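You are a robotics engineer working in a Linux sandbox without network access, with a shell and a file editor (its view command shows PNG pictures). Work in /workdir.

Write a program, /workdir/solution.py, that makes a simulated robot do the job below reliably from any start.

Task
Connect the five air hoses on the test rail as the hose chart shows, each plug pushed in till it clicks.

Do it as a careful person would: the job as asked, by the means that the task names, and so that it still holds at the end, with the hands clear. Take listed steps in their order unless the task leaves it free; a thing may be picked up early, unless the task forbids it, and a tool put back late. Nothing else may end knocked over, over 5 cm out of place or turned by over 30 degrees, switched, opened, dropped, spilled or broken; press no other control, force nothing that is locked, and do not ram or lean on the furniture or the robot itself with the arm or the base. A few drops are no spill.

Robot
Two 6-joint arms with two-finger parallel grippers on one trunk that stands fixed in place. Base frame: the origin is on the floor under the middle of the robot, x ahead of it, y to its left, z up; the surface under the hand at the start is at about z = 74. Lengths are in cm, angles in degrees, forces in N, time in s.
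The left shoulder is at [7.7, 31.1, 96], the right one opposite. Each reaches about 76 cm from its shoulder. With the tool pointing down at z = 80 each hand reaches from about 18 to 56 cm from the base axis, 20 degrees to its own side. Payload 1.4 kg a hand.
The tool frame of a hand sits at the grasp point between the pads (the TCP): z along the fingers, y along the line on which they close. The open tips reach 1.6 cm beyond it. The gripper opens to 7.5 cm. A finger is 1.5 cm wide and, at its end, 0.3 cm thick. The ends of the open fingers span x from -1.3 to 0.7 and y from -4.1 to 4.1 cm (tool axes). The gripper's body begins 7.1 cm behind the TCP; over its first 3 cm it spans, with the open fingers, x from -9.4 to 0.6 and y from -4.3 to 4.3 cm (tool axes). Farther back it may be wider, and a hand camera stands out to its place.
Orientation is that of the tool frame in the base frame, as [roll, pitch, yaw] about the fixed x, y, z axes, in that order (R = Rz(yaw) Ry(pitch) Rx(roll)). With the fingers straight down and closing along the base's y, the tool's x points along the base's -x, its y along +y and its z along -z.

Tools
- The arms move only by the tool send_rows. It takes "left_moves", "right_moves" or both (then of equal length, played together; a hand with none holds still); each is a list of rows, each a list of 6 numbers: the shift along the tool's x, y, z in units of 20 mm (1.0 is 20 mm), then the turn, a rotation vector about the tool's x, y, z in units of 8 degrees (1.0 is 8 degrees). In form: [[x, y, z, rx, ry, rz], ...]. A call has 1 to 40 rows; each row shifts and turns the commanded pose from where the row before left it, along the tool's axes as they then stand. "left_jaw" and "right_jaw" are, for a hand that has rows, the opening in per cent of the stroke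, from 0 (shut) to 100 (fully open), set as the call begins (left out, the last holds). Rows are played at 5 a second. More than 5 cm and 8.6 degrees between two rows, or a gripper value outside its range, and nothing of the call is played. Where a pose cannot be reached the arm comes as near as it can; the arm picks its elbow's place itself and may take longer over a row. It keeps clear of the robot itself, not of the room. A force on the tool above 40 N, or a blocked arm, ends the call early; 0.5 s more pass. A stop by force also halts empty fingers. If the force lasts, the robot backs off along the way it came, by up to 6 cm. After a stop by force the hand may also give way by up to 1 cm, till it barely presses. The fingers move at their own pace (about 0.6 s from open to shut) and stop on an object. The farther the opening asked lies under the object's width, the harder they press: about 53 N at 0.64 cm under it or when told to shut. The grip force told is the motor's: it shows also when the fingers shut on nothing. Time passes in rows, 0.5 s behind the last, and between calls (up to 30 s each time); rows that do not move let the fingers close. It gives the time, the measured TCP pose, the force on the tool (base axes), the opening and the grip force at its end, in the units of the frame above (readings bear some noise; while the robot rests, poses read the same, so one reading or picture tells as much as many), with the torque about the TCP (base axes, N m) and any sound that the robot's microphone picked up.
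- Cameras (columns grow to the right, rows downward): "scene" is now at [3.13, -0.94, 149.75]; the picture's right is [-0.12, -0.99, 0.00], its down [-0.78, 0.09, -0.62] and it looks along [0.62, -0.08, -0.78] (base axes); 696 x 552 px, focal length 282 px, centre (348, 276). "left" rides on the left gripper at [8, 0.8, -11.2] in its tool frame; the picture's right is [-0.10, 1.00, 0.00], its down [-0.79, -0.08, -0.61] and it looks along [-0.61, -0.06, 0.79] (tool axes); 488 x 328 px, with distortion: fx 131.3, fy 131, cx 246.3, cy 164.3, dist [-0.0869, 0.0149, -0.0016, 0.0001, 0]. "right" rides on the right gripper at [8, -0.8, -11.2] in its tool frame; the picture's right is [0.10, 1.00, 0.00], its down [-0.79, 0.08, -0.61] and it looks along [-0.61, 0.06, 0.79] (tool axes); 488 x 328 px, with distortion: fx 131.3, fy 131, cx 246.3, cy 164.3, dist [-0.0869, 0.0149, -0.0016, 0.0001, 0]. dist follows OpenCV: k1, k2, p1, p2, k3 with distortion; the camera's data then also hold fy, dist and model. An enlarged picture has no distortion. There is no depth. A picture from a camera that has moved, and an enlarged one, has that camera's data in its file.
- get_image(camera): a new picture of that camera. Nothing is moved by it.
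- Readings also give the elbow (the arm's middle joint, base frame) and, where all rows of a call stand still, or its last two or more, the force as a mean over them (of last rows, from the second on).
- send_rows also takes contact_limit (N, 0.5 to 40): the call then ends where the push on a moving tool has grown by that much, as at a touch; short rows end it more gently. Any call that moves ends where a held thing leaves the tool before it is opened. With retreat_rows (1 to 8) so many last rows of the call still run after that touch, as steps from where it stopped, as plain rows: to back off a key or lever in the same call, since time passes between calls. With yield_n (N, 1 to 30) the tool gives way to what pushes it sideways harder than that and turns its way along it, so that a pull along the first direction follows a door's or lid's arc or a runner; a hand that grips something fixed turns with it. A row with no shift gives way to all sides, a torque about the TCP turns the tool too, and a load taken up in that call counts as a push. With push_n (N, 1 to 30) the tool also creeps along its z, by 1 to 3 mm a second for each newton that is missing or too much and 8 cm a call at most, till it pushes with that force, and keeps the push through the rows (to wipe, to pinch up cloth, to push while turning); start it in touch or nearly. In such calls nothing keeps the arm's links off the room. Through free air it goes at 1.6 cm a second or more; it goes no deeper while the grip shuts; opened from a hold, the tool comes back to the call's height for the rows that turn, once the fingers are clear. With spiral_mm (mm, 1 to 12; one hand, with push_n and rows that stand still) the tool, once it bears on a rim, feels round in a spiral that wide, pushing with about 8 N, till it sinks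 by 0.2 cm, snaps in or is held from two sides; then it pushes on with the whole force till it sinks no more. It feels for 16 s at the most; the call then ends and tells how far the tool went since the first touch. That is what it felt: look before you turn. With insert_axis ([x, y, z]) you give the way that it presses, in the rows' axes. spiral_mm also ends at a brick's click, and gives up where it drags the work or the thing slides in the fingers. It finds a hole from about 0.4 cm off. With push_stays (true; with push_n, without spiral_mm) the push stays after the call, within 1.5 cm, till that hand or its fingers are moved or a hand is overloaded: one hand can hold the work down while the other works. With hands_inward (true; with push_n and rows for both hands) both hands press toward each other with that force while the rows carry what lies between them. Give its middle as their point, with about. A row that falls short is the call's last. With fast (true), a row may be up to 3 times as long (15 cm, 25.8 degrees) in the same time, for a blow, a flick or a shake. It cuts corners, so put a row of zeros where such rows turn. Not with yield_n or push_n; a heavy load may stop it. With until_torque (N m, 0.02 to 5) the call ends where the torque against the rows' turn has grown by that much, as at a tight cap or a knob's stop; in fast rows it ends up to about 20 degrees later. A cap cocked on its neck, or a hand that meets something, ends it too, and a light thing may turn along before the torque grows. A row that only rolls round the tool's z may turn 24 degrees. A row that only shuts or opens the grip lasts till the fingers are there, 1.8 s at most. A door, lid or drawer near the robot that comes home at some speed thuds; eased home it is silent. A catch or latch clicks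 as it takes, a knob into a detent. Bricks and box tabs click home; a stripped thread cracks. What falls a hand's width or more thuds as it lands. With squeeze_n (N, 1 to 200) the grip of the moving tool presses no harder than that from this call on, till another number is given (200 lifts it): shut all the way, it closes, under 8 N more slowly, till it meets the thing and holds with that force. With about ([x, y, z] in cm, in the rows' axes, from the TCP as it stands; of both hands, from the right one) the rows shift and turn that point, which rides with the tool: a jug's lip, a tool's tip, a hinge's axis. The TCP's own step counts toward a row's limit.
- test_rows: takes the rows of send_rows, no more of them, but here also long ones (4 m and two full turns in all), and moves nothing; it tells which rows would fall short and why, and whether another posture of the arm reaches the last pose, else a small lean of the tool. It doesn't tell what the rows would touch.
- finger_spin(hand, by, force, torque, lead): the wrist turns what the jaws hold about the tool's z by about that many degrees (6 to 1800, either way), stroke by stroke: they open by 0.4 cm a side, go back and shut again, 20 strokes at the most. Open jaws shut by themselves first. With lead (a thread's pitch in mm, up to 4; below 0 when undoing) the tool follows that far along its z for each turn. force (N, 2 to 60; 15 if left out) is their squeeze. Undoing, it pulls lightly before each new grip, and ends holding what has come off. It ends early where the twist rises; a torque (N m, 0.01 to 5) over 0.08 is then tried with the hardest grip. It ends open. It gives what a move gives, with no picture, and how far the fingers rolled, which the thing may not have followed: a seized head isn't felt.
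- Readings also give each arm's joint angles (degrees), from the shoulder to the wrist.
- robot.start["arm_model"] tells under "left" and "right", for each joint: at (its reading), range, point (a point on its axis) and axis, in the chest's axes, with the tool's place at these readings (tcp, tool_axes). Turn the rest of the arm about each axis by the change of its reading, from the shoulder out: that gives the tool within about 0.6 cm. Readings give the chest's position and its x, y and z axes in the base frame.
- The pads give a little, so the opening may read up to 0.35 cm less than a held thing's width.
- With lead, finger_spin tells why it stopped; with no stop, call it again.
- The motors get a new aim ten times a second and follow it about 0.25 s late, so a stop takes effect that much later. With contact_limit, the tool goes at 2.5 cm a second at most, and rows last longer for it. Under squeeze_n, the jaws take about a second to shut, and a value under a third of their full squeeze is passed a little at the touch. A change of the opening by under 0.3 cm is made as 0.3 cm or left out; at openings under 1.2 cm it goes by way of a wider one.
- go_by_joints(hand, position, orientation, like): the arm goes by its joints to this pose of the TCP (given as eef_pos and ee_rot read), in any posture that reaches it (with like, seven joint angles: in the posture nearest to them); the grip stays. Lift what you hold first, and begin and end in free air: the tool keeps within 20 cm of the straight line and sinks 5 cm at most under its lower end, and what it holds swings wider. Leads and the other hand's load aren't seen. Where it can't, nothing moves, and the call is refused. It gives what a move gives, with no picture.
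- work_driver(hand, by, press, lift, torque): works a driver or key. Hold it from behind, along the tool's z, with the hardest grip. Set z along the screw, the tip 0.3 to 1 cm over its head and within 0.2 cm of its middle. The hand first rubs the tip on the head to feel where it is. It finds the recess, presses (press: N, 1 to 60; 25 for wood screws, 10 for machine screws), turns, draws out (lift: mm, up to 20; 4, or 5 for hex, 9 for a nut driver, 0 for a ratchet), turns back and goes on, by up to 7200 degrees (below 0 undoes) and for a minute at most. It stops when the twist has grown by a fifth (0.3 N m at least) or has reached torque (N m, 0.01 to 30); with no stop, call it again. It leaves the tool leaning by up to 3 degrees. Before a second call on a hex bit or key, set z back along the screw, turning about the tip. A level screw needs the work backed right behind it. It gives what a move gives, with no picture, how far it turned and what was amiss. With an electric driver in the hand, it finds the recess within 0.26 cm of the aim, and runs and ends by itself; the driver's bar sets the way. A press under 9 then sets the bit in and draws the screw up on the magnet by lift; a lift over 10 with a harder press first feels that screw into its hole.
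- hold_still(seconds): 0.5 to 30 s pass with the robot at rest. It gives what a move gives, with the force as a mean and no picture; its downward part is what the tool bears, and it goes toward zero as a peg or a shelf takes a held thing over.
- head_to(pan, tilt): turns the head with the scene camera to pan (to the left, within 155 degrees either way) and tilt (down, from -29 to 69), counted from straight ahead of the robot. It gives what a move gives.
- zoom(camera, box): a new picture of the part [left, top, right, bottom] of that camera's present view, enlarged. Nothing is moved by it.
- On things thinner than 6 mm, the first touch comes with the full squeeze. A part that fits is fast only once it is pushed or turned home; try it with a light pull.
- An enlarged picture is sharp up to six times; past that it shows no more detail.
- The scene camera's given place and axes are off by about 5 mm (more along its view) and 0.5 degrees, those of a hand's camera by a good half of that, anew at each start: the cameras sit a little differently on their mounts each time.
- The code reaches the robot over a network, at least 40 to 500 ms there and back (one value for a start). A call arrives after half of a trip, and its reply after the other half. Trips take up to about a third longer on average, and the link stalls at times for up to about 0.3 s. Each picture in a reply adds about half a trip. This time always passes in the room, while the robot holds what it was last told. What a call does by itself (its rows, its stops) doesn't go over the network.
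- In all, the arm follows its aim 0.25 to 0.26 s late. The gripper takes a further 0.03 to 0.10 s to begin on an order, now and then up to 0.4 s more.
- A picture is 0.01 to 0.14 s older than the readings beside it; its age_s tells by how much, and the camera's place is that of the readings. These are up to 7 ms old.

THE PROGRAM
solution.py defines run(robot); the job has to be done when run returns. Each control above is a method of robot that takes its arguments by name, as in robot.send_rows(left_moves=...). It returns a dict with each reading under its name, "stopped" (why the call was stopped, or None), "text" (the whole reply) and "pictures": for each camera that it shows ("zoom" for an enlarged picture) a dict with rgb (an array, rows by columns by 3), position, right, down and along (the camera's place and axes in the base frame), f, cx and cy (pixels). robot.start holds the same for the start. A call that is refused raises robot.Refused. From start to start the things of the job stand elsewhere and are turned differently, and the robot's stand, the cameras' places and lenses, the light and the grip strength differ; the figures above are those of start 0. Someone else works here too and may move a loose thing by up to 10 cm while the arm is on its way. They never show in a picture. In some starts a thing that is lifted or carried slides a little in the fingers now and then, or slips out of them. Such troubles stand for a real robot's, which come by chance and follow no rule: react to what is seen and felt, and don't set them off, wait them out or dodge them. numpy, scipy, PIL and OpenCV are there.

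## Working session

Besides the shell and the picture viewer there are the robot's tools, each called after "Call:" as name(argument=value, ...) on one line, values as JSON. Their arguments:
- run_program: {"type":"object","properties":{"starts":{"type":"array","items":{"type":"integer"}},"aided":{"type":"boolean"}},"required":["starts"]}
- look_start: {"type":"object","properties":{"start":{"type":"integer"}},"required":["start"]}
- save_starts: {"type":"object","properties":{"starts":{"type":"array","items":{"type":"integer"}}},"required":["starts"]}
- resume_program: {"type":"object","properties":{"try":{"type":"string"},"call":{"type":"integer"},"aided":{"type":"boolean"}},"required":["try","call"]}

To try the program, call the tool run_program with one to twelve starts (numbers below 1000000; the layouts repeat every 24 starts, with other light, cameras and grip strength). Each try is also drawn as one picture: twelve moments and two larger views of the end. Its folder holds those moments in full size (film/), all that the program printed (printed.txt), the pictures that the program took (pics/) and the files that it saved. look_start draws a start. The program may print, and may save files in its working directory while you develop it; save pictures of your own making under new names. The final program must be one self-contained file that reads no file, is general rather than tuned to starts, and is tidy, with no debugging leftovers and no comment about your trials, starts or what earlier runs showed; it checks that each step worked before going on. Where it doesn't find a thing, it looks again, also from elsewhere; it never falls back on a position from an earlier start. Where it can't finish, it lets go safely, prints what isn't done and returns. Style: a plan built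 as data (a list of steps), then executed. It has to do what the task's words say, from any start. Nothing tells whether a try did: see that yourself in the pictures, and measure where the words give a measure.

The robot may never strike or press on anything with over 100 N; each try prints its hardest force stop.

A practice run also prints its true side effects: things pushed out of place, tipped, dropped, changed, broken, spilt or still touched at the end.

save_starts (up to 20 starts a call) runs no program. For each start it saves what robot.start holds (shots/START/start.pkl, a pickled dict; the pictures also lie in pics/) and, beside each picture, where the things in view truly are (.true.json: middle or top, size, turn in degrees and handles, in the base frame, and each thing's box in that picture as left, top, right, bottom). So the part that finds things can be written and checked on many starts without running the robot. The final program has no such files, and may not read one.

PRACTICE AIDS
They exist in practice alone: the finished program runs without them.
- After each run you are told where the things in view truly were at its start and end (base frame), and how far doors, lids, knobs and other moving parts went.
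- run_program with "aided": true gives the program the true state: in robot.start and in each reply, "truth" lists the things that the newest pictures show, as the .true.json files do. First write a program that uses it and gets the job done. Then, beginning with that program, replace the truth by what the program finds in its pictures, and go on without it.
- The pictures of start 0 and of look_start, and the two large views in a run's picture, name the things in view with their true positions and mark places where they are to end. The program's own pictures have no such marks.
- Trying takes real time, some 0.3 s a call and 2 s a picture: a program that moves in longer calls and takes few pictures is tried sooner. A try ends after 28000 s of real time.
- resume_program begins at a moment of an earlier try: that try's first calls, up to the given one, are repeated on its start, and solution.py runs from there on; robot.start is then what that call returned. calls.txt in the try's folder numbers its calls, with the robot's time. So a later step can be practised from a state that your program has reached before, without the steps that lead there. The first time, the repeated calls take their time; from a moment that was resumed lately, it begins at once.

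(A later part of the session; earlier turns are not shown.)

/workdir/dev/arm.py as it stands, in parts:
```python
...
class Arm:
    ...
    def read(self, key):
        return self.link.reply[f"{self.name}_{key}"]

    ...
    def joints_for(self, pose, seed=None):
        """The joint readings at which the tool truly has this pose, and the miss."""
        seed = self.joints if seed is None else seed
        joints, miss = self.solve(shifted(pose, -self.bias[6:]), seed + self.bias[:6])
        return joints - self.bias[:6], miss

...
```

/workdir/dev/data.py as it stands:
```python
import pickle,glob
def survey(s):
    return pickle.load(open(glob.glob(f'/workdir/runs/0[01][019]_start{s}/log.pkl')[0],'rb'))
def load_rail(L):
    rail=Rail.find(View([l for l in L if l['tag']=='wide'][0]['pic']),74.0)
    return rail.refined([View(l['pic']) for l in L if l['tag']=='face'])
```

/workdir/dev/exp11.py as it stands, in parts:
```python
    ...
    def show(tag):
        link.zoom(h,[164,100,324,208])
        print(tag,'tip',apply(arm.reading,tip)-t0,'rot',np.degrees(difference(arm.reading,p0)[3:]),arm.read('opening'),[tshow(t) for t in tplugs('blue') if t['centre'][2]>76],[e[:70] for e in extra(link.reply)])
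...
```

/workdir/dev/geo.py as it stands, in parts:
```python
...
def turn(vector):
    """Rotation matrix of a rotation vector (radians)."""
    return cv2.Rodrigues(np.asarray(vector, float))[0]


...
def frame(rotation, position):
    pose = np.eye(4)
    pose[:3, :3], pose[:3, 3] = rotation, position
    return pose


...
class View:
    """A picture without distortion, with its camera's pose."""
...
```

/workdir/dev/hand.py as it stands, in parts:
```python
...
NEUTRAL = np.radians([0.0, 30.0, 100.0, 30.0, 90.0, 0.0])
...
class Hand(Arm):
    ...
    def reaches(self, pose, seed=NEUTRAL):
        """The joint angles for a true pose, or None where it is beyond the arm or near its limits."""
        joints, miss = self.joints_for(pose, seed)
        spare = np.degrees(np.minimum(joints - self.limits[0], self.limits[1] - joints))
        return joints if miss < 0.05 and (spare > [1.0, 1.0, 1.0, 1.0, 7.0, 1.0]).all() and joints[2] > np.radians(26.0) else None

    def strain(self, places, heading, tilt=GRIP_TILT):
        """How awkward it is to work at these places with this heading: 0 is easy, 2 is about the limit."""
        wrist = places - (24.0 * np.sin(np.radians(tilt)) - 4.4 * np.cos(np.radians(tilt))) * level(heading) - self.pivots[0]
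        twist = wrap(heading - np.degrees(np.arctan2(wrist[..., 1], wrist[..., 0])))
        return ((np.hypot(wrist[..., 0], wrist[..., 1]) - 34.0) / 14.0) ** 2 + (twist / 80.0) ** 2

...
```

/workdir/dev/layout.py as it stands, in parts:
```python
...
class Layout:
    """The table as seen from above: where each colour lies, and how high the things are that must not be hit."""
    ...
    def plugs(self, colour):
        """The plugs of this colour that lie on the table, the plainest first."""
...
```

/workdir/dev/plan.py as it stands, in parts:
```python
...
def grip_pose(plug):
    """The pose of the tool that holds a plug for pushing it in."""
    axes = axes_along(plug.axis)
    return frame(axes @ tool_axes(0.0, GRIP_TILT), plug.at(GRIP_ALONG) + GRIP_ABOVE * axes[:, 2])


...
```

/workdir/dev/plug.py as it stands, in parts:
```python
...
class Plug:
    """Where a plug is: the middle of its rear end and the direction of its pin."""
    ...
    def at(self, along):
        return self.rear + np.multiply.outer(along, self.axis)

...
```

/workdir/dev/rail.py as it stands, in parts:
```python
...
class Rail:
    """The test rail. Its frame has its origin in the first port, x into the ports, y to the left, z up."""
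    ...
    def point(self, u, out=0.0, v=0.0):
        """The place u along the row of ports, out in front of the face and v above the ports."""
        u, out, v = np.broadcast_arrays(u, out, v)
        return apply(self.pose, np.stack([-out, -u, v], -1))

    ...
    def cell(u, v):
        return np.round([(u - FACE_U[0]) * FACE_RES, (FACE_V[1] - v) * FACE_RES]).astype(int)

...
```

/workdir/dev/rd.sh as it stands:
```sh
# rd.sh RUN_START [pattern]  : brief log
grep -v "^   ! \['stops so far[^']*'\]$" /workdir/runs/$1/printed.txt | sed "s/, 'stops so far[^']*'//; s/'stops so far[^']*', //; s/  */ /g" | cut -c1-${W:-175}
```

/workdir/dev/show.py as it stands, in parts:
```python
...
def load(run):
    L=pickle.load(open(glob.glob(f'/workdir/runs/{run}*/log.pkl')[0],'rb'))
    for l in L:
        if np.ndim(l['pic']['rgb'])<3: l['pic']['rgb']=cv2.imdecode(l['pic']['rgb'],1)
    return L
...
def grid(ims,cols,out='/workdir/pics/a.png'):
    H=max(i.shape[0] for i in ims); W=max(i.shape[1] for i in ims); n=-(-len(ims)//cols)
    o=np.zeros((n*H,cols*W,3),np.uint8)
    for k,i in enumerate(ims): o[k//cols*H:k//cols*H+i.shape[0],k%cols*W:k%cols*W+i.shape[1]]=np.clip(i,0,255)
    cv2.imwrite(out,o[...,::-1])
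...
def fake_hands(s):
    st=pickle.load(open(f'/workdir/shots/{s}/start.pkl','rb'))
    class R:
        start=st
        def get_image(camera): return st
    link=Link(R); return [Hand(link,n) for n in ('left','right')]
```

View /workdir/runs/031_start3/film.png

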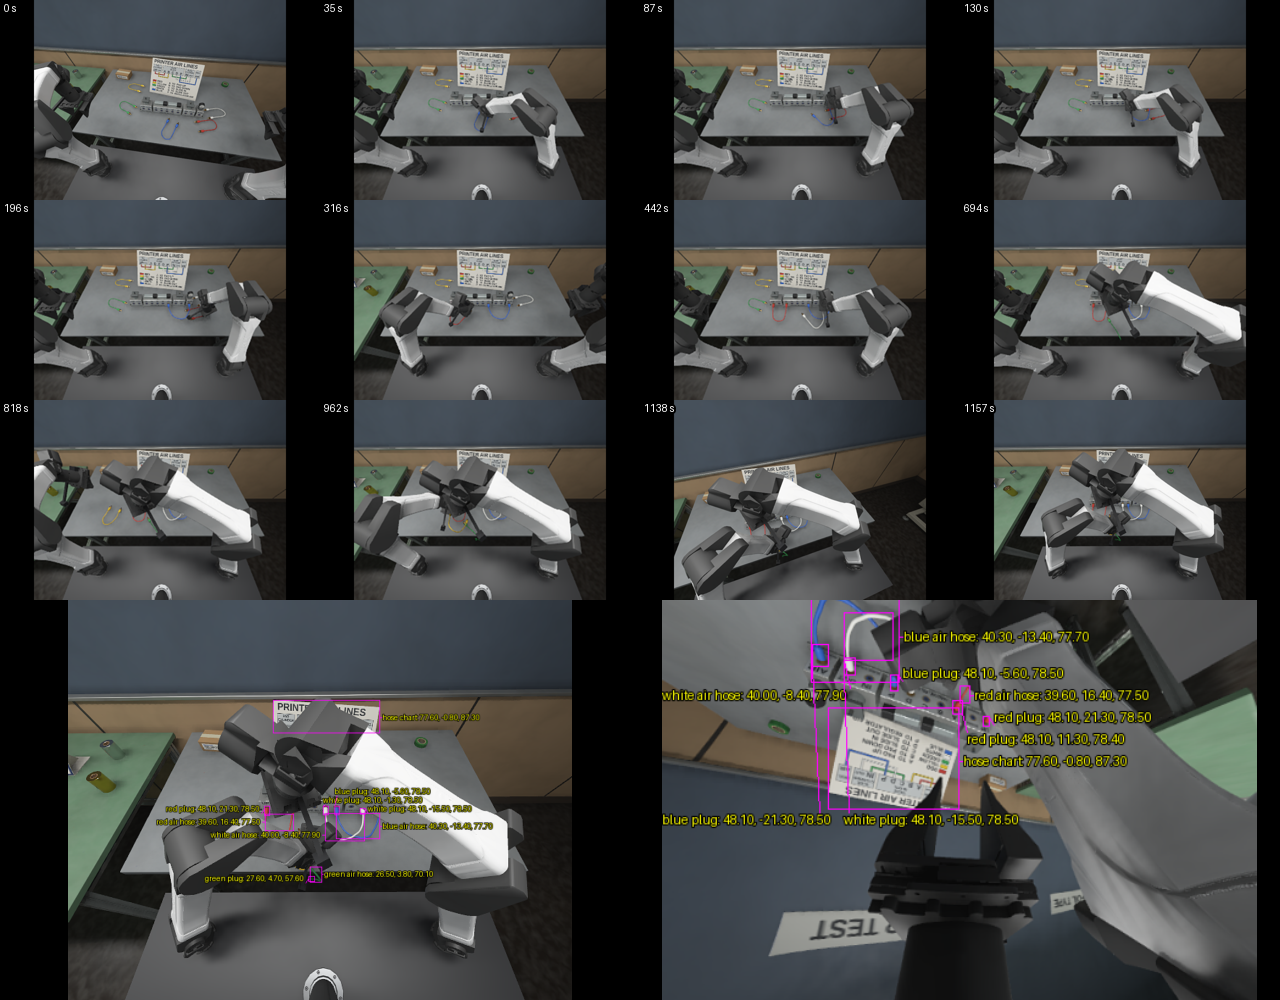

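```bash
cd /workdir; W=230 bash dev/rd.sh 031_start20 | grep -v " tip \[" | grep -n "" | sed -n '40,125p' | grep -v "lying\|closed\|snap" | cut -c1-235; cat dev/t_v.py
```

```text
43: [51] held q0.89 sc0.90 r27/27 d[-0.31 -0.05 0.07] s1.12 a0.79 t36 [49.72 48.6 78.71] -1 94 | [49.0, 48.5, 77.9] -180 93
44: [52] held q0.89 sc0.89 r27/27 d[ 0. 0.04 -0.05] s1.12 a0.84 t36 [45.23 20.71 79.75] 0 89 | [44.5, 21.4, 79.5] -179 89
45:plug_first red UP A: the plug sits badly in the fingers
46:c172 [55] FOUND red ['[50.73 48. 75.35] 0 90 s1 free', '[47.45 37.66 75.35] -15 90 s-1 free'] 20 spots t=365
47:c172 TRANSFER left plug at [49.5 47.9 76.1] hd 22 tilt 30 open 4.8 cost 1.0 -> at [48. 42. 76.1] hd 22 tilt 30 open 4.8 cost 0.2 trail [ 4. -10.64] | ['[47.0, 38.5, 74.8] 162 90', '[50.1, 48.9, 75.0] 174 94']
48: [56] hose score 0.63 shift [1. 0.6 0. ]
50:c189 [58] FOUND red ['[48.57 40.72 75.35] 15 90 s1 free', '[47.16 25.05 75.35] -22 90 s-1 free'] 20 spots t=401
51:c189 TAKE red left plug at [47.1 40.3 76.1] hd 15 tilt 40 open 3.6 cost 0.0 | ['[46.5, 25.9, 74.8] 158 90', '[48.0, 41.5, 75.0] -164 94']
55: [61] held q0.87 sc0.85 r30/30 d[-0.11 -0.23 -0.1 ] s1.07 a0.83 t37 [47.9 40.79 78.97] 15 93 | [47.0, 40.9, 78.3] -165 92
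56: [62] held q0.87 sc0.82 r30/30 d[0.07 0.08 0.02] s1.00 a0.82 t36 [45.59 20.59 80.26] 0 90 | [44.9, 21.3, 79.9] -179 90
57: ! ['stopped in row 9 (left hand): the force on the tool passed its limit at 40 N (the readings are from after the stop); the commanded pose is now the measured one']
59:c226 [73] FOUND red ['[40.48 7.15 75.35] -45 90 s-1 free'] 21 spots t=478
60:c226 TAKE red left plug at [39.4 8.2 76.1] hd -45 tilt 40 open 3.6 cost 0.2 | ['[40.1, 7.8, 74.8] 134 90', '[48.1, 21.3, 78.5] -180 90']
64: [76] held q0.85 sc0.70 r51/51 d[ 0.03 -0.09 -0.07] s0.74 a1.00 t40 [40.11 6.81 78.65] -47 89 | [39.6, 8.0, 78.4] 133 89
65: [77] held q0.82 sc0.77 r51/51 d[-0.03 -0.12 0.06] s0.77 a0.93 t40 [45.68 10.41 80.19] -1 90 | [45.1, 11.5, 80.0] -180 90
66: [78] rail True [-0.03 0.42 0.17] [ 0.01 -0.9 0.41]
68:c260 [86] FOUND white ['[ 70.14 -32.28 75.35] 98 90 s-1 free', '[ 62.51 -33.16 75.35] 98 90 s1 free'] 20 spots t=548
69:c260 TRANSFER right hose at [ 66.6 -46.5 76. ] hd 2 tilt 40 open 3.6 cost 2.1 -> at [ 34.5 -40.5 76. ] hd -70 tilt 40 open 3.6 cost 1.2 trail [-0.61 17.99] | ['[62.0, -32.0, 74.8] 97 90', '[69.5, -31.1, 74.8] 97 90']
70: [87] hose score 0.94 shift [-0.6 -0.6 0. ]
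72:c277 [89] FOUND white ['[ 49.36 -39.7 75.35] 30 90 s-1 free', '[ 46.2 -32.66 75.35] 15 90 s1 free'] 21 spots t=588
73:c277 TAKE white right plug at [ 48.1 -40.4 76.1] hd 30 tilt 40 open 3.6 cost 0.5 | ['[45.7, -31.7, 74.9] 17 92', '[48.6, -39.0, 74.9] 26 91']
77: [92] held q0.82 sc0.46 r30/30 d[ 0.1 -0.24 -0.19] s0.67 a0.86 t39 [ 48.06 -40.65 78.54] 23 89 | [47.7, -38.8, 78.4] 25 90
78: [93] held q0.84 sc0.58 r24/21 d[-0.07 0.02 0.11] s0.76 a0.82 t38 [ 45.35 -16.66 79.9 ] -0 91 | [44.9, -15.7, 79.6] 2 88
80:c311 [102] FOUND white ['[42.92 -3.11 75.35] 38 90 s1 free'] 22 spots t=664
81:c311 TAKE white right plug at [41.7 -4. 76.1] hd 38 tilt 40 open 3.6 cost 0.0 | ['[42.3, -2.5, 74.8] 35 90', '[48.1, -15.5, 78.5] 0 90']
85: [105] held q0.73 sc0.39 r9/9 d[-0.05 0.04 -0.14] s0.73 a0.92 t39 [42.04 -3.47 78.9 ] 35 90 | [41.6, -3.0, 78.3] 36 87
86: [106] held q0.87 sc0.58 r9/6 d[-0.01 -0.02 -0. ] s0.74 a0.90 t39 [45.47 -2.32 79.73] 0 89 | [45.2, -1.9, 79.2] 1 88
88:c345 [115] FOUND green ['[55.36 28.08 75.35] -128 90 s-1 free'] 16 spots t=735
89:c345 TRANSFER left hose at [58.4 32.4 76. ] hd 11 tilt 40 open 5.2 cost 4.2 -> at [36. 4.5 76. ] hd -109 tilt 40 open 5.2 cost 5.0 trail [-7.05 -9.71] | ['[54.6, 28.5, 74.9] -129 88']
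90: [116] hose score 0.57 shift [1.2 0.4 0. ]
92:c362 [118] FOUND green ['[38.01 15.47 75.35] 98 90 s-1 free', '[31.86 15.72 75.35] 82 90 s1 free'] 22 spots t=778
93:c362 TRANSFER right hose at [31.4 6.9 76. ] hd 87 tilt 40 open 3.6 cost 1.6 -> at [ 45. -39. 76.] hd -33 tilt 40 open 3.6 cost 0.1 trail [ 4.44 13.67] | ['[37.1, 16.1, 75.8] 99 71']
94: [119] hose score 0.45 shift [0.4 2.6 0.4]
96:c379 [121] FOUND green ['[ 51.24 -41.68 75.35] -30 90 s1 TANGLED', '[ 54.09 -45.14 75.35] 7 90 s-1 free'] 22 spots t=822
97:c379 TAKE green right plug at [ 52.6 -45.3 76.1] hd 8 tilt 40 open 3.6 cost 0.3 | ['[50.4, -40.6, 74.8] -26 90', '[53.3, -44.1, 74.8] 11 90']
101: [124] held q0.87 sc0.82 r24/24 d[ 0.02 -0.12 0.04] s0.76 a0.86 t40 [ 53.37 -45.93 78.69] 10 90 | [53.0, -44.2, 78.5] 10 89
102: [125] held q0.87 sc0.79 r24/24 d[-0.05 -0.02 0.01] s0.81 a0.87 t40 [ 45.8 -12.44 80. ] 1 90 | [45.2, -11.5, 79.7] 1 89
104:c412 [132] FOUND green ['[41.66 -1.17 75.35] 23 90 s1 free'] 22 spots t=894
105:c412 TAKE green right plug at [40.3 -1.7 76.1] hd 22 tilt 40 open 3.6 cost 0.1 | ['[41.1, -0.7, 74.8] 19 90', '[48.1, -11.3, 78.5] 0 90']
109: [135] held q0.83 sc0.59 r9/9 d[ 0.2 -0.35 0.03] s0.39 a0.85 t40 [41.82 -1.5 78.85] 19 90 | [41.5, -1.1, 78.2] 19 89
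110: [136] held q0.77 sc0.36 r3/0 d[ 0.09 -0.21 -0.46] s0.18 a0.93 t45 [43.06 0.49 77.66] -3 79 | [42.4, 1.1, 77.3] 5 83
111: [138] held q0.78 sc0.38 r15/18 d[0.03 0.06 0.02] s0.15 a0.90 t45 [45.7 1.54 78.21] 1 87 | [45.0, 2.3, 78.1] 3 92
112: [148] held q0.82 sc0.41 r21/27 d[ 0.03 -0.1 0.03] s0.19 a0.94 t45 [46.24 1.22 79.97] -2 91 | [45.8, 1.8, 79.7] -3 96
113: [150] held q0.79 sc0.33 r21/39 d[ 0.03 0.08 -0.1 ] s0.12 a0.90 t47 [46.67 1.64 78.95] 1 88 | [46.0, 2.3, 78.8] -1 95
114: [152] held q0.80 sc0.32 r18/12 d[ 0.01 -0.06 -0.03] s0.11 a0.88 t48 [46.75 1.68 78.81] -1 89 | [46.1, 2.4, 78.7] -3 97
115: [154] held q0.75 sc0.33 r15/9 d[ 0.02 0.07 -0.02] s0.09 a0.93 t47 [46.79 1.8 78.67] 1 90 | [46.0, 2.5, 78.6] -2 97
116: [156] held q0.79 sc0.34 r15/36 d[0.01 0.16 0.1 ] s0.09 a0.90 t46 [46.8 1.89 78.71] 2 91 | [46.0, 2.5, 78.6] -3 97
117: [158] held q0.79 sc0.33 r15/12 d[ 0.02 -0.1 -0.07] s0.05 a0.90 t47 [47.19 1.83 78.42] -2 88 | [46.4, 2.5, 78.3] -4 95
118: [160] held q0.82 sc0.37 r15/36 d[ 0.09 0.13 -0.45] s-0.17 a0.89 t53 [46.19 1.58 79.7 ] 2 84 | [45.4, 2.2, 79.7] -4 97
119:plug_second green IN C: the plug sits badly in the fingers
120:c475 [163] FOUND green [] 22 spots t=1028
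121:plug_second green IN C: there is no way to take the hose
122:c479 [165] FOUND green [] 23 spots t=1032
123:plug_second green IN C: there is no way to take the hose
124:c483 [167] FOUND yellow ['[59.85 27.65 75.35] -45 90 s1 free'] 21 spots t=1036
125:c483 TAKE yellow left plug at [58.8 28.7 76.1] hd -45 tilt 40 open 3.6 cost 1.1 | ['[59.3, 28.6, 74.8] -46 90', '[55.5, 24.8, 75.7] -35 94']
exec(open('/workdir/dev/show.py').read())
ims=[]
for arg in sys.argv[2:]:
    run,idx=arg.split(':'); L=load(run)
    for i in map(int,idx.split(',')):
        l=L[i]; v=View(l['pic'])
        if 'fit' in l and l['cam']!='scene':
            v.pose=l['tool']@shifted(inverse(l['reading'])@v.pose,l.get('mount',0))
            im=draw(v,Plug(*l['fit']),1.35,120,dots=sys.argv[1]=='d')
        else:
            if l.get('shift') is not None:
                v.pose=l['tool']@shifted(inverse(l['reading'])@v.pose,l['mount'])
                for p in v.project(l['points']+l['shift']): cv2.circle(v.rgb,tuple(np.round(p).astype(int)),1,(255,0,255),-1)
            k=324/v.rgb.shape[0]; im=cv2.resize(np.clip(255*(v.rgb/255)**0.7,0,255).astype(np.uint8),None,fx=k,fy=k,interpolation=cv2.INTER_AREA)
        im=np.ascontiguousarray(im); cv2.putText(im,f"{run[-2:]}:{i} {l['tag']}",(4,14),0,0.5,(255,255,0),1); ims.append(im)
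grid(ims,4 if max(i.shape[1] for i in ims)<330 else 3)
```

```bash
cd /workdir/dev; python t_v.py d 031_start20:133,134,135,136,138,148,156,160; cp ../pics/a.png ../pics/b.png; cat > t_tab.py <<'E'
exec(open('/workdir/dev/show.py').read())
# t_tab.py RUN:idx,... : table maps (idx = second 'table' view)
ims=[]
for arg in sys.argv[2:]:
    run,idx=arg.split(':'); L=load(run)
    for i in map(int,idx.split(',')):
        l=L[i]; lay=Layout([View(L[k]['pic']) for k in (i-1,i)],Rail(l['rail']),l['filled'])
        im=np.clip(lay.rgb*120,0,255).astype(np.uint8).copy(); c=l['colour']
        for p in lay.plugs(c): cv2.arrowedLine(im,*[tuple(np.round(lay.cell(q)).astype(int)) for q in (p.at(4.5),p.at(7))],(255,0,255),1)
        y0,y1=[float(a) for a in sys.argv[1].split(',')]
        im=np.ascontiguousarray(im[int((y0+64)*8):int((y1+64)*8),:int(44*8)].transpose(1,0,2)[::-1,::-1]); cv2.putText(im,f"{run[-2:]}:{i}",(4,14),0,0.5,(255,255,0),1); ims.append(im)
grid(ims,max(1,1300//ims[0].shape[1]))
E
python t_tab.py -22,28 031_start20:118,132,163 031_start3:98 031_start10:$(grep "FOUND green" ../runs/031_start10/printed.txt | sed -n 2p | grep -o "\[[0-9]*\] F" | tr -dc 0-9)  031_start1:$(grep "FOUND green" ../runs/031_start1/printed.txt | sed -n 2p | grep -o "\[[0-9]*\] F" | tr -dc 0-9); W=200 bash rd.sh 031_start20 | sed -n '104,125p' | grep -v held
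```

```text
c311 TAKE white right plug at [41.7 -4. 76.1] hd 38 tilt 40 open 3.6 cost 0.0 | ['[42.3, -2.5, 74.8] 35 90', '[48.1, -15.5, 78.5] 0 90']
 [103] lying white q0.92 d[-0.17 0.23 -0.01] [42.67 -3.06 75.39] 35 93 | [42.3, -2.5, 74.8] 35 90
 [104] lying white q0.90 d[-0.03 0.11 -0.04] [42.59 -2.98 75.35] 35 93 | [42.3, -2.5, 74.8] 35 90
 closed 1.44 miss [-0.3 -0.3 -0.2] [-0.04 -0.1 -0.18] [0.5, 0.1, 2.8]
 c327 tip [0.53 1.79 0.6 ] hd -0.3 p -0.8 | [45.2, -1.9, 79.2] 1 88
 c330 tip [ 0.13 0.74 -0.09] hd -0.0 p 0.2 | [46.3, -1.5, 78.4] 0 88
 c333 tip [-0.01 0.66 -0.03] hd -0.1 p -0.4 | [46.3, -1.3, 78.5] 1 88
 c337 tip [-0.04 -0.59 0.03] hd -0.3 p 0.1 | [47.5, -1.3, 78.6] 0 89
 ! ['heard: snap']
c345 [115] FOUND green ['[55.36 28.08 75.35] -128 90 s-1 free'] 16 spots t=735
c345 TRANSFER left hose at [58.4 32.4 76. ] hd 11 tilt 40 open 5.2 cost 4.2 -> at [36. 4.5 76. ] hd -109 tilt 40 open 5.2 cost 5.0 trail [-7.05 -9.71] | ['[54.6, 28.5, 74.9] -129 88']
 [116] hose score 0.57 shift [1.2 0.4 0. ]
 closed 0.46 miss [-0.56 -0.06 0.06] [-2.7, 0.7, 4.6]
c362 [118] FOUND green ['[38.01 15.47 75.35] 98 90 s-1 free', '[31.86 15.72 75.35] 82 90 s1 free'] 22 spots t=778
c362 TRANSFER right hose at [31.4 6.9 76. ] hd 87 tilt 40 open 3.6 cost 1.6 -> at [ 45. -39. 76.] hd -33 tilt 40 open 3.6 cost 0.1 trail [ 4.44 13.67] | ['[37.1, 16.1, 75.8] 99 71']
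 [119] hose score 0.45 shift [0.4 2.6 0.4]
 closed 0.43 miss [-0.22 -0.21 0.39] [-0.2, -0.6, 2.7]
c379 [121] FOUND green ['[ 51.24 -41.68 75.35] -30 90 s1 TANGLED', '[ 54.09 -45.14 75.35] 7 90 s-1 free'] 22 spots t=822
c379 TAKE green right plug at [ 52.6 -45.3 76.1] hd 8 tilt 40 open 3.6 cost 0.3 | ['[50.4, -40.6, 74.8] -26 90', '[53.3, -44.1, 74.8] 11 90']
 [122] lying green q0.91 d[-0.24 -0.61 -0.55] [ 53.92 -45.72 74.83] 11 92 | [53.3, -44.1, 74.8] 11 90Traceback (most recent call last):
  File "/workdir/dev/t_tab.py", line 7, in <module>
    l=L[i]; lay=Layout([View(L[k]['pic']) for k in (i-1,i)],Rail(l['rail']),l['filled'])
                                                                 ~^^^^^^^^
KeyError: 'rail'
```

View /workdir/pics/b.png

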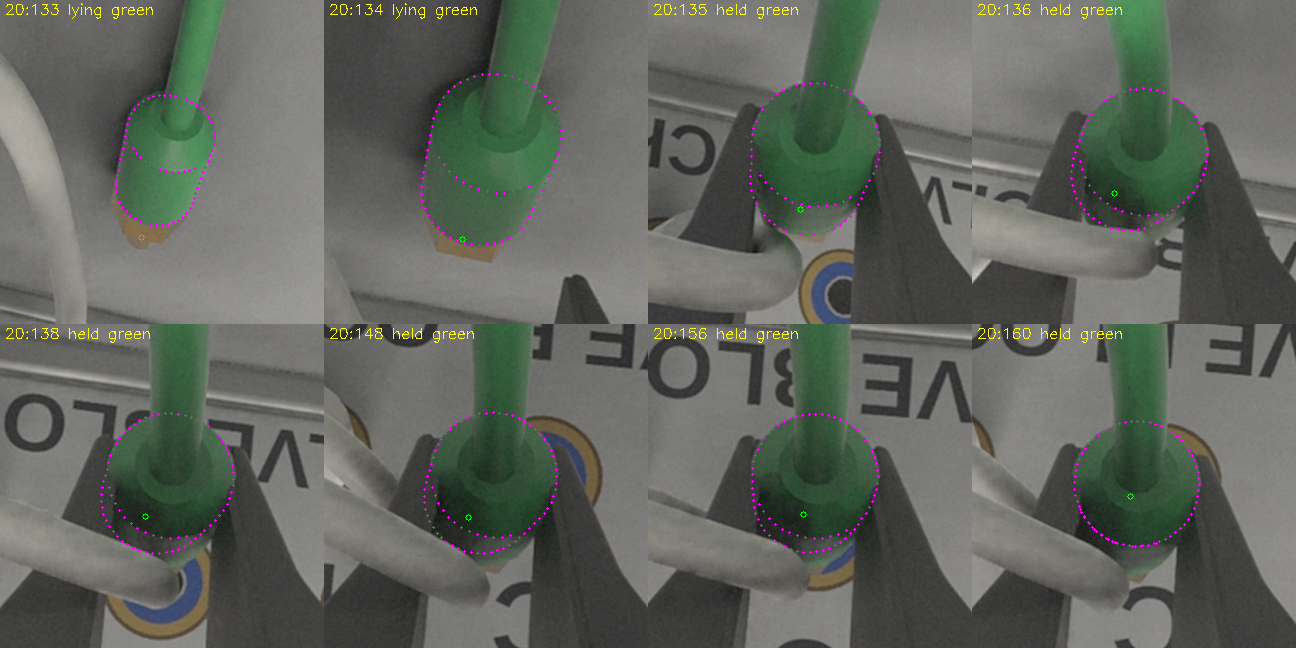

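View /workdir/pics/a.png

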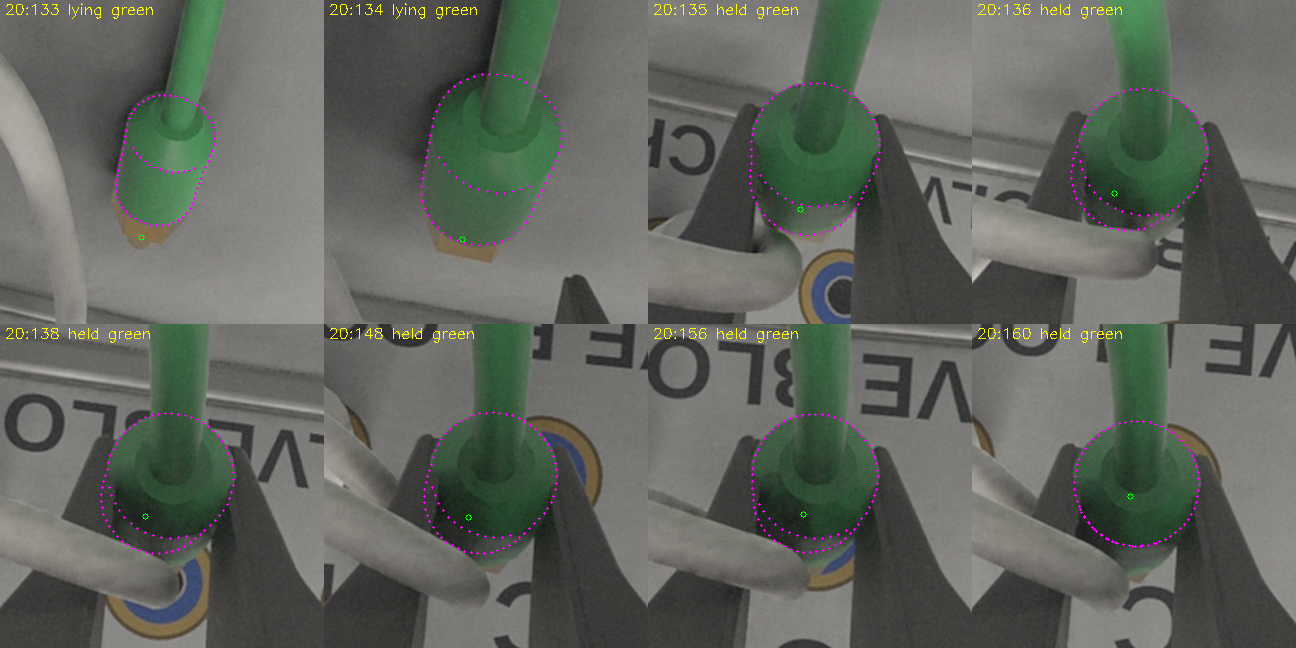

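```bash
cd /workdir/dev; cat > t_reach.py <<'E'
exec(open('show.py').read())
RP=pickle.load(open('/workdir/pics/rails.pkl','rb'))
H=fake_hands(0); h=H[1]; print(np.degrees(h.limits))
for y in (-2,2,5,8,10,12):
  for roll in (0,-10,10):
    P=grip_pose(Plug([48.0,y,78.45],[1,0,0])); R=turn([np.radians(roll),0,0]); P=frame(R@P[:3,:3],P[:3,3])
    q,m=h.joints_for(P,NEUTRAL); print(y,roll,np.degrees(q).round(),round(m,2),h.reaches(P) is not None,round(float(h.strain(P[:3,3],0)),2))
for s in range(24):
    st=pickle.load(open(f'/workdir/shots/{s}/start.pkl','rb'))
    r=Rail(RP[s]); lay=Layout([View(l['pic']) for l in survey(s) if l['tag']=='table'],r,[])
    col=lay.to_edge[int(64*8)]; ys=lay.to_edge[:,int(22*8)]
    print(s,r.point(21.3).round(1),round(r.heading,1),'edge x',20+np.argmax(col[8:]>0)/8+1,'y',-64+np.argmax(ys>0)/8,64-np.argmax(ys[::-1]>0)/8)
E
python t_reach.py
```

```text
[[-145.  -85.    5.  -85.    5. -115.]
 [ 170.  115.  172.   85.  175.  115.]]
-2 0 [ 38.  43.  94.   9. 114.  31.] 0.0 True 0.57
-2 -10 [ 41.  48.  86.  18. 121.  29.] 0.0 True 0.57
-2 10 [ 36.  40. 102.  -1. 105.  34.] 0.0 True 0.57
2 0 [ 42.  49.  85.  15. 116.  35.] 0.0 True 0.87
2 -10 [ 44.  54.  74.  26. 123.  33.] 0.0 True 0.87
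2 10 [ 40.  45.  93.   4. 108.  37.] 0.0 True 0.87
5 0 [ 45.  53.  76.  20. 117.  37.] 0.0 True 1.17
5 -10 [ 47.  59.  63.  33. 124.  36.] 0.0 True 1.17
5 10 [ 42.  49.  86.   9. 110.  39.] 0.0 True 1.17
8 0 [ 47.  58.  65.  27. 118.  39.] 0.0 True 1.53
8 -10 [ 49.  67.  48.  42. 125.  38.] 0.0 True 1.53
8 10 [ 45.  53.  78.  13. 111.  42.] 0.0 True 1.53
10 0 [ 49.  63.  57.  32. 119.  41.] 0.0 True 1.8
10 -10 [ 50.  75.  33.  51. 125.  40.] 0.0 True 1.8
10 10 [ 47.  56.  71.  17. 112.  43.] 0.0 True 1.8
12 0 [ 50.  68.  45.  38. 119.  42.] 0.0 True 2.1
12 -10 [ 52.  80.  22.  56. 126.  41.] 0.74 False 2.1
12 10 [ 48.  60.  64.  21. 113.  44.] 0.0 True 2.1
0 [48.6 -0.4 78.7] -0.3 edge x 24.5 y -57.625 57.625
1 [48.8  0.2 78.5] -0.2 edge x 25.0 y -57.625 57.875
2 [49.5  9.7 78.9] 0.5 edge x 25.75 y -57.375 57.625
3 [49.3 -0.9 78.2] 0.3 edge x 25.5 y -57.875 57.875
4 [48.  -0.1 77.8] 0.1 edge x 24.625 y -58.125 58.125
5 [48.8  0.3 78.3] -0.1 edge x 25.0 y -57.875 58.0
6 [48.9  0.3 78.5] 0.0 edge x 25.125 y -57.625 57.875
7 [48.9 -0.1 78.3] 0.4 edge x 25.125 y -57.625 58.0
8 [48.9 -0.5 78.2] 0.4 edge x 25.125 y -57.75 57.75
9 [48.8 -4.5 79.7] -0.4 edge x 25.0 y -57.0 57.125
10 [48.3  0.8 78. ] 0.1 edge x 24.625 y -58.0 57.875
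11 [49.2  0.5 78.9] -0.4 edge x 25.375 y -57.375 57.625
12 [48.7 -4.9 78. ] -0.5 edge x 24.875 y -58.0 58.0
13 [49.4 -4.4 78. ] 0.6 edge x 25.625 y -57.875 58.0
14 [49.2 -5.5 78.2] -0.0 edge x 25.375 y -58.0 57.875
15 [48.8 -5.2 77.7] -0.3 edge x 25.0 y -58.0 58.25
16 [48.6  8.8 77.7] 0.4 edge x 24.875 y -58.25 58.125
17 [49.1  0.4 78.8] -0.4 edge x 25.25 y -57.5 57.625
18 [49.1  0.2 79.2] 0.1 edge x 24.75 y -57.25 57.5
19 [49.5 -4.9 78.6] -0.2 edge x 25.625 y -57.5 57.625
20 [49.5 -0.7 78.9] 0.2 edge x 25.625 y -57.375 57.625
21 [49.6  0.3 78.4] 0.5 edge x 25.75 y -57.625 57.875
22 [49.   4.7 78.6] -0.2 edge x 25.125 y -57.5 57.75
23 [49.2  0.2 77.6] 0.3 edge x 25.375 y -58.25 58.25
```

```bash
cd /workdir; cat > dev/grips.sh <<'E'
for d in /workdir/runs/$1*; do echo "== $(basename $d) $(grep fingers $d/printed.txt | head -2 | sed 's/.*fingers//' | tr '\n' ' ' | sed 's/  */ /g')"; awk '/TAKE/{t=$3" "$4; sub(/.*hd /,""); h=$1; w=1} w==1&&/lying/{l=$0; sub(/.*\] +-?[0-9]+ [0-9]+ \|/,"",l); split($0,z,"|"); n=split(z[1],y," "); p=y[n]; m=split(l,x," "); q=x[m]} w==1&&/closed/{c=$2; mm=$0; sub(/\] \[[-0-9.]+,.*/,"",mm); sub(/.*\[/,"",mm)} w==1&&/held/{s=$0; sub(/.* d\[/,"d[",s); sub(/ \[.*/,"",s); print t,"hd"h,"p"p"/"q,"miss",mm,s; w=0}' $d/printed.txt | sed 's/  */ /g'; done
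E
bash dev/grips.sh 031; grep -h "out of reach" runs/031_start{1,10,20}/printed.txt | head; grep -m1 -B1 -A12 "would meet the robot" runs/031_start3/calls.txt | cut -c1-300
```

```text
== 031_start1  left True [ 0.27 -0.18 0.02] right True [ 0.37 0.06 -0.11] 
blue right hd8 p91/90 miss -0.11 -0.13 -0.04 d[ 0.03 0.18 -0.03] s0.77 a0.80 t40
blue right hd38 p91/90 miss 0.01 -0.02 -0.12 d[0.04 0.11 0.09] s0.75 a0.75 t41
white right hd15 p88/88 miss -0.12 -0.03 0.1 d[ 0.12 0. -0.03] s0.64 a0.67 t42
white right hd22 p89/88 miss 0.01 -0.2 -0.19 d[-1.87 -0.1 1.07] s2.29 a-0.11 t36
white right hd22 p87/86 miss -0.11 -0.17 -0.28 d[ 0.05 -0.12 0.16] s0.68 a0.91 t42
green left hd-67 p91/90 miss -0.14 0.11 -0.05 d[ 0. 0.32 -0.06] s0.79 a0.79 t41
green right hd45 p90/90 miss 0.03 0.02 -0.18 d[0.04 0.12 0.02] s0.60 a0.92 t41
yellow left hd8 p90/90 miss 0. -0.1 -0.09 d[-0.03 0.25 -0.07] s0.81 a0.91 t41
yellow left hd-38 p92/90 miss 0.02 -0.09 -0.09 d[ 0.08 0.13 -0.01] s0.72 a0.92 t39
== 031_start10  left True [-0.12 0.02 -0.07] right True [-0.65 -0.02 0.21] 
blue right hd-22 p90/90 miss 0.01 -0.01 -0.12 d[0.06 0.07 0.06] s0.61 a0.81 t40
blue right hd38 p91/90 miss -0.32 0.01 -0.15 d[ 0.1 -0.17 0.03] s0.93 a0.92 t40
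red left hd-98 p93/90 miss -0.16 0.16 -0.13 d[-0.1 -0.23 -0.09] s0.87 a0.83 t40
red left hd-38 p91/90 miss -0.3 0.06 -0.21 d[-0.07 0.2 0.03] s1.13 a0.91 t41
white right hd22 p92/90 miss 0.1 -0.06 -0.03 d[ 0.11 -0.03 -0.13] s0.54 a0.85 t39
white right hd38 p90/90 miss -0.11 0.02 -0.15 d[ 0.2 0.16 -0.04] s0.60 a0.87 t41
green left hd-60 p91/90 miss -0.01 -0.07 -0.09 d[0.02 0.23 0.02] s0.69 a0.86 t39
green right hd45 p89/89 miss -0.12 -0.12 -0.43 d[-0.03 -0.01 0.1 ] s0.86 a1.04 t41
yellow left hd0 p90/90 miss -0.01 -0.03 -0.12 d[-0.1 0.06 0.04] s0.75 a0.75 t41
yellow left hd-38 p90/90 miss -0.02 -0.08 -0.11 d[-0.01 0.03 -0.01] s0.66 a0.87 t41
== 031_start20  left True [ 0.21 -0.05 -0.02] right True [ 0.16 -0.18 -0.35] 
blue right hd15 p91/90 miss -0.05 -0.11 0.01 d[-0.08 -0.13 -0.08] s0.83 a0.80 t39
blue right hd45 p93/90 miss -0.06 -0.02 -0.02 d[ 0.01 -0.08 -0.05] s0.91 a0.83 t39
red left hd8 p97/94 miss -0.04 -0.04 -0.07 d[-0.17 0.13 -0.02] s1.16 a0.83 t36
red left hd0 p97/94 miss -0.04 0.05 -0.08 d[-0.31 -0.05 0.07] s1.12 a0.79 t36
red left hd15 p96/94 miss -0.18 0.11 0.02 d[-0.11 -0.23 -0.1 ] s1.07 a0.83 t37
red left hd-45 p91/90 miss -0.11 -0.02 -0.19 d[ 0.03 -0.09 -0.07] s0.74 a1.00 t40
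white right hd30 p92/91 miss -0.03 -0.03 0.01 d[ 0.1 -0.24 -0.19] s0.67 a0.86 t39
white right hd38 p93/90 miss -0.04 -0.1 -0.18 d[-0.05 0.04 -0.14] s0.73 a0.92 t39
green right hd8 p90/90 miss -0.13 0.07 -0.12 d[ 0.02 -0.12 0.04] s0.76 a0.86 t40
green right hd22 p91/90 miss 0.11 0.22 -0.06 d[ 0.2 -0.35 0.03] s0.39 a0.85 t40
yellow left hd-45 p91/90 miss -0.02 0.08 -0.11 d[-0.28 0.19 0.58] s1.03 a0.69 t33
yellow left hd-38 p84/84 miss -0.02 -0.1 0.03 d[ 0.18 -0.16 -0.1 ] s0.62 a0.71 t43
== 031_start3  left True [-0.02 0.1 0.06] right True [0.34 0.07 0.11] 
blue right hd-22 p91/90 miss -0.05 -0.08 -0.02 d[-0.02 0.15 0.02] s0.75 a0.75 t39
blue right hd38 p92/90 miss 0.18 -0.08 -0.08 d[ 0.1 0.13 -0.03] s0.54 a0.86 t38
red left hd-83 p91/90 miss -0.18 0.22 -0.12 d[-0.09 0.28 -0.08] s0.99 a0.86 t40
red left hd-45 p90/90 miss -0.01 0.06 -0.2 d[ 0.18 -0.23 -0.05] s0.70 a0.98 t40
white right hd0 p91/90 miss 0.07 -0.06 -0.01 d[ 0.11 -0.13 0.06] s0.58 a0.67 t40
white right hd45 p92/90 miss 0.08 -0.02 0.05 d[ 0.17 0.11 -0.14] s0.47 a0.81 t39
yellow left hd-15 p86/92 miss 0.05 0.08 -0.26 d[-0.03 0.2 0.54] s1.03 a0.88 t37
```

```bash
cd /workdir; W=200 bash dev/rd.sh 031_start1 | grep -n "" | sed -n '/FOUND white/,/FOUND green/p' | grep -v " tip " | tail -22; grep -h -i "short\|reach" runs/031_start3/calls.txt | head -3; tail -3 runs/031_start3/calls.txt | cut -c1-300
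```

```text
50: closed 1.55 miss [-0.12 -0.03 0.1 ] [-1.5, 0.5, 3.3]
51: [54] held q0.84 sc0.52 r30/30 d[ 0.12 0. -0.03] s0.64 a0.67 t42 [ 46.51 -47.42 78.35] 10 87 | [46.2, -47.7, 78.5] 10 86
52: [55] held q0.81 sc0.57 r30/33 d[-0.04 0.07 0.12] s0.69 a0.63 t41 [ 44.52 -15.47 79.3 ] 1 91 | [44.7, -15.6, 79.4] 0 89
56: ! ['heard: snap']
57:c171 [62] FOUND white ['[43.54 -3.05 74.9 ] 23 90 s1 free'] 22 spots t=367
58:c171 TAKE white right plug at [42.1 -3.6 75.6] hd 22 tilt 40 open 3.6 cost 0.1 | ['[43.6, -3.4, 74.8] 25 86', '[48.1, -15.5, 78.5] 0 90']
59: [63] lying white q0.88 d[-0.55 0.05 0.02] [43.01 -3.21 74.9 ] 23 89 | [43.6, -3.4, 74.8] 24 87
60: [64] lying white q0.92 d[-0.04 0.03 -0.05] [42.95 -3.19 74.85] 23 89 | [43.6, -3.4, 74.8] 24 88
61: closed 1.48 miss [-0.58 -0.7 -0.35] [ 0.01 -0.2 -0.19] [-0.8, -0.3, 4.5]
62: [65] held q0.62 sc0.31 r0/54 d[-1.87 -0.1 1.07] s2.29 a-0.11 t36 [40.52 -4.63 78.69] 25 91 | [42.5, -3.9, 77.6] 26 83
63: [66] held q0.67 sc0.36 r48/48 d[ 0.03 0.37 -0.54] s2.22 a0.21 t42 [44.41 -1.53 78.19] 6 83 | [46.6, -1.9, 77.4] 2 80
65:plug_second white OUT D: the plug sits badly in the fingers
66:c194 [69] FOUND white ['[43.66 -2.92 74.9 ] 23 90 s1 free'] 23 spots t=412
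67:c194 TAKE white right plug at [42.3 -3.5 75.6] hd 22 tilt 40 open 3.6 cost 0.1 | ['[43.9, -3.0, 74.9] 23 85', '[48.1, -15.5, 78.5] 0 90']
68: [70] lying white q0.95 d[-0.19 0.14 0.02] [43.44 -2.9 74.86] 21 86 | [43.9, -3.0, 74.9] 23 85
69: [71] lying white q0.90 d[ 0.03 -0.02 -0.02] [43.47 -2.9 74.86] 21 87 | [43.9, -3.0, 74.8] 23 86
70: closed 1.44 miss [-0.56 -0.73 -0.33] [-0.11 -0.17 -0.28] [-0.7, 1.6, 3.9]
71: [72] held q0.84 sc0.43 r15/15 d[ 0.05 -0.12 0.16] s0.68 a0.91 t42 [42.88 -3.21 78.22] 19 87 | [43.2, -3.3, 78.1] 24 83
72: [73] held q0.75 sc0.48 r15/6 d[-0.06 -0. -0.1 ] s0.70 a0.86 t44 [44.87 -1.3 79.29] 0 87 | [45.3, -1.5, 79.2] 4 86
74: [75] held q0.86 sc0.57 r3/48 d[ 0.05 0.16 -0.03] s0.64 a0.87 t44 [46.01 -1.03 78.4 ] 1 90 | [46.4, -1.3, 78.3] 2 89
78: ! ['heard: snap']
79:c228 [82] FOUND green ['[48.2 28.59 74.9 ] -67 90 s-1 free', '[54.95 32.21 74.9 ] -67 90 s1 free'] 20 spots t=489
534 1155.9 s zoom
535 1156.3 s zoom
536 1156.6 s zoom
```

```bash
cd /workdir/dev; python t_v.py d 031_start1:63,64,65,66,71,72,73,75
```

```text
(no output)
```

View /workdir/pics/a.png

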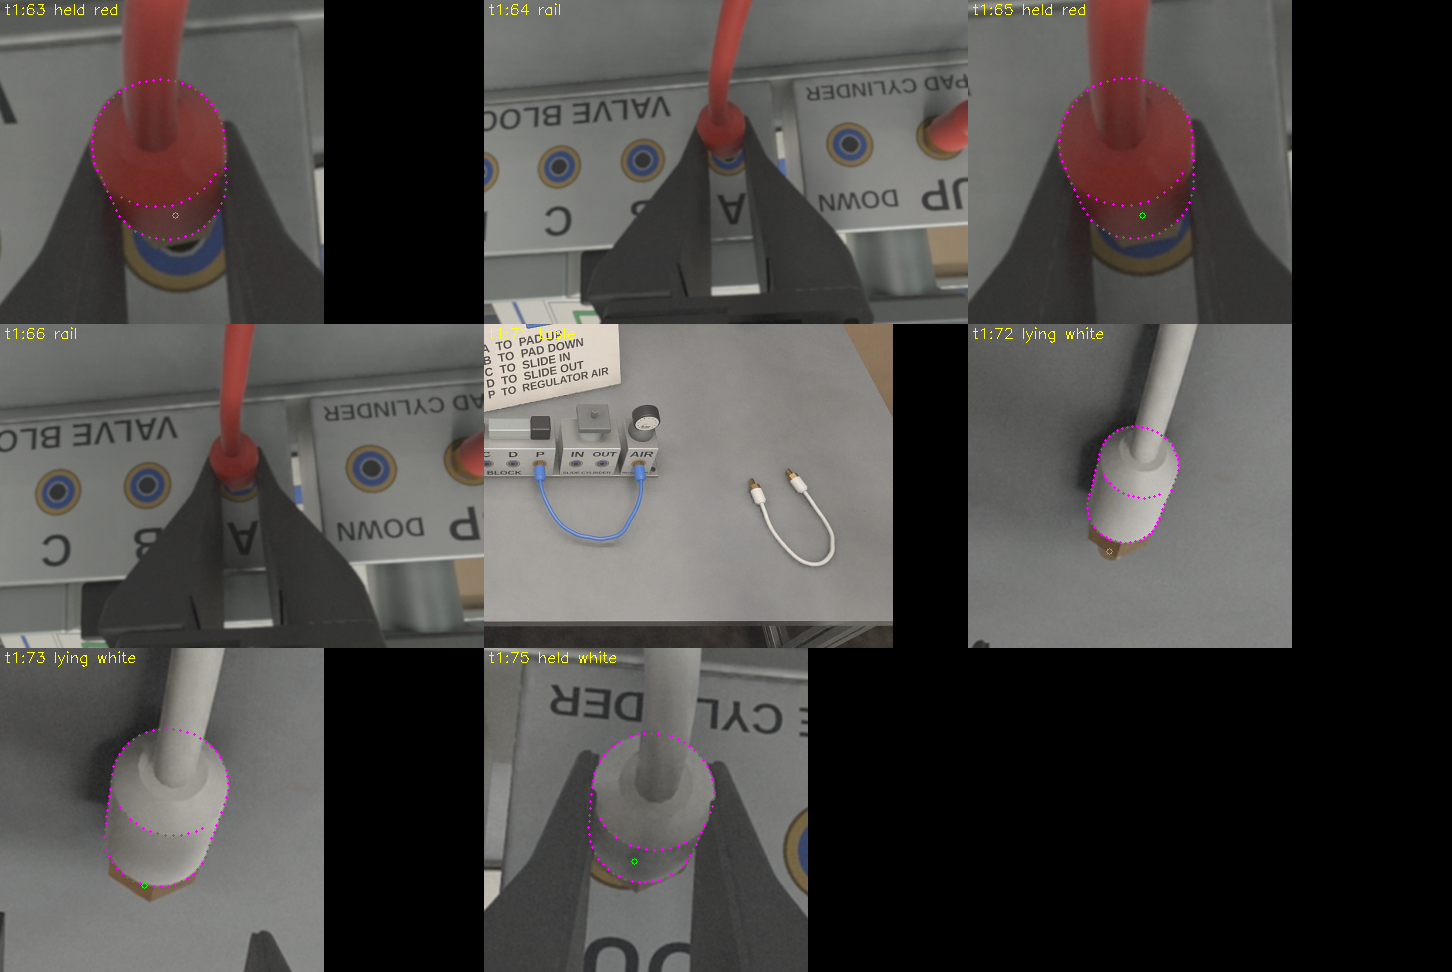

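```bash
cd /workdir/dev; sed -i "s|glob.glob(f'/workdir/runs/{run}\*/log.pkl')\[0\]|(glob.glob(f'/workdir/runs/{run}/log.pkl')+glob.glob(f'/workdir/runs/{run}*/log.pkl'))[0]|" show.py; python t_v.py d 031_start1:64,65,66,72
```

```text
(no output)
```

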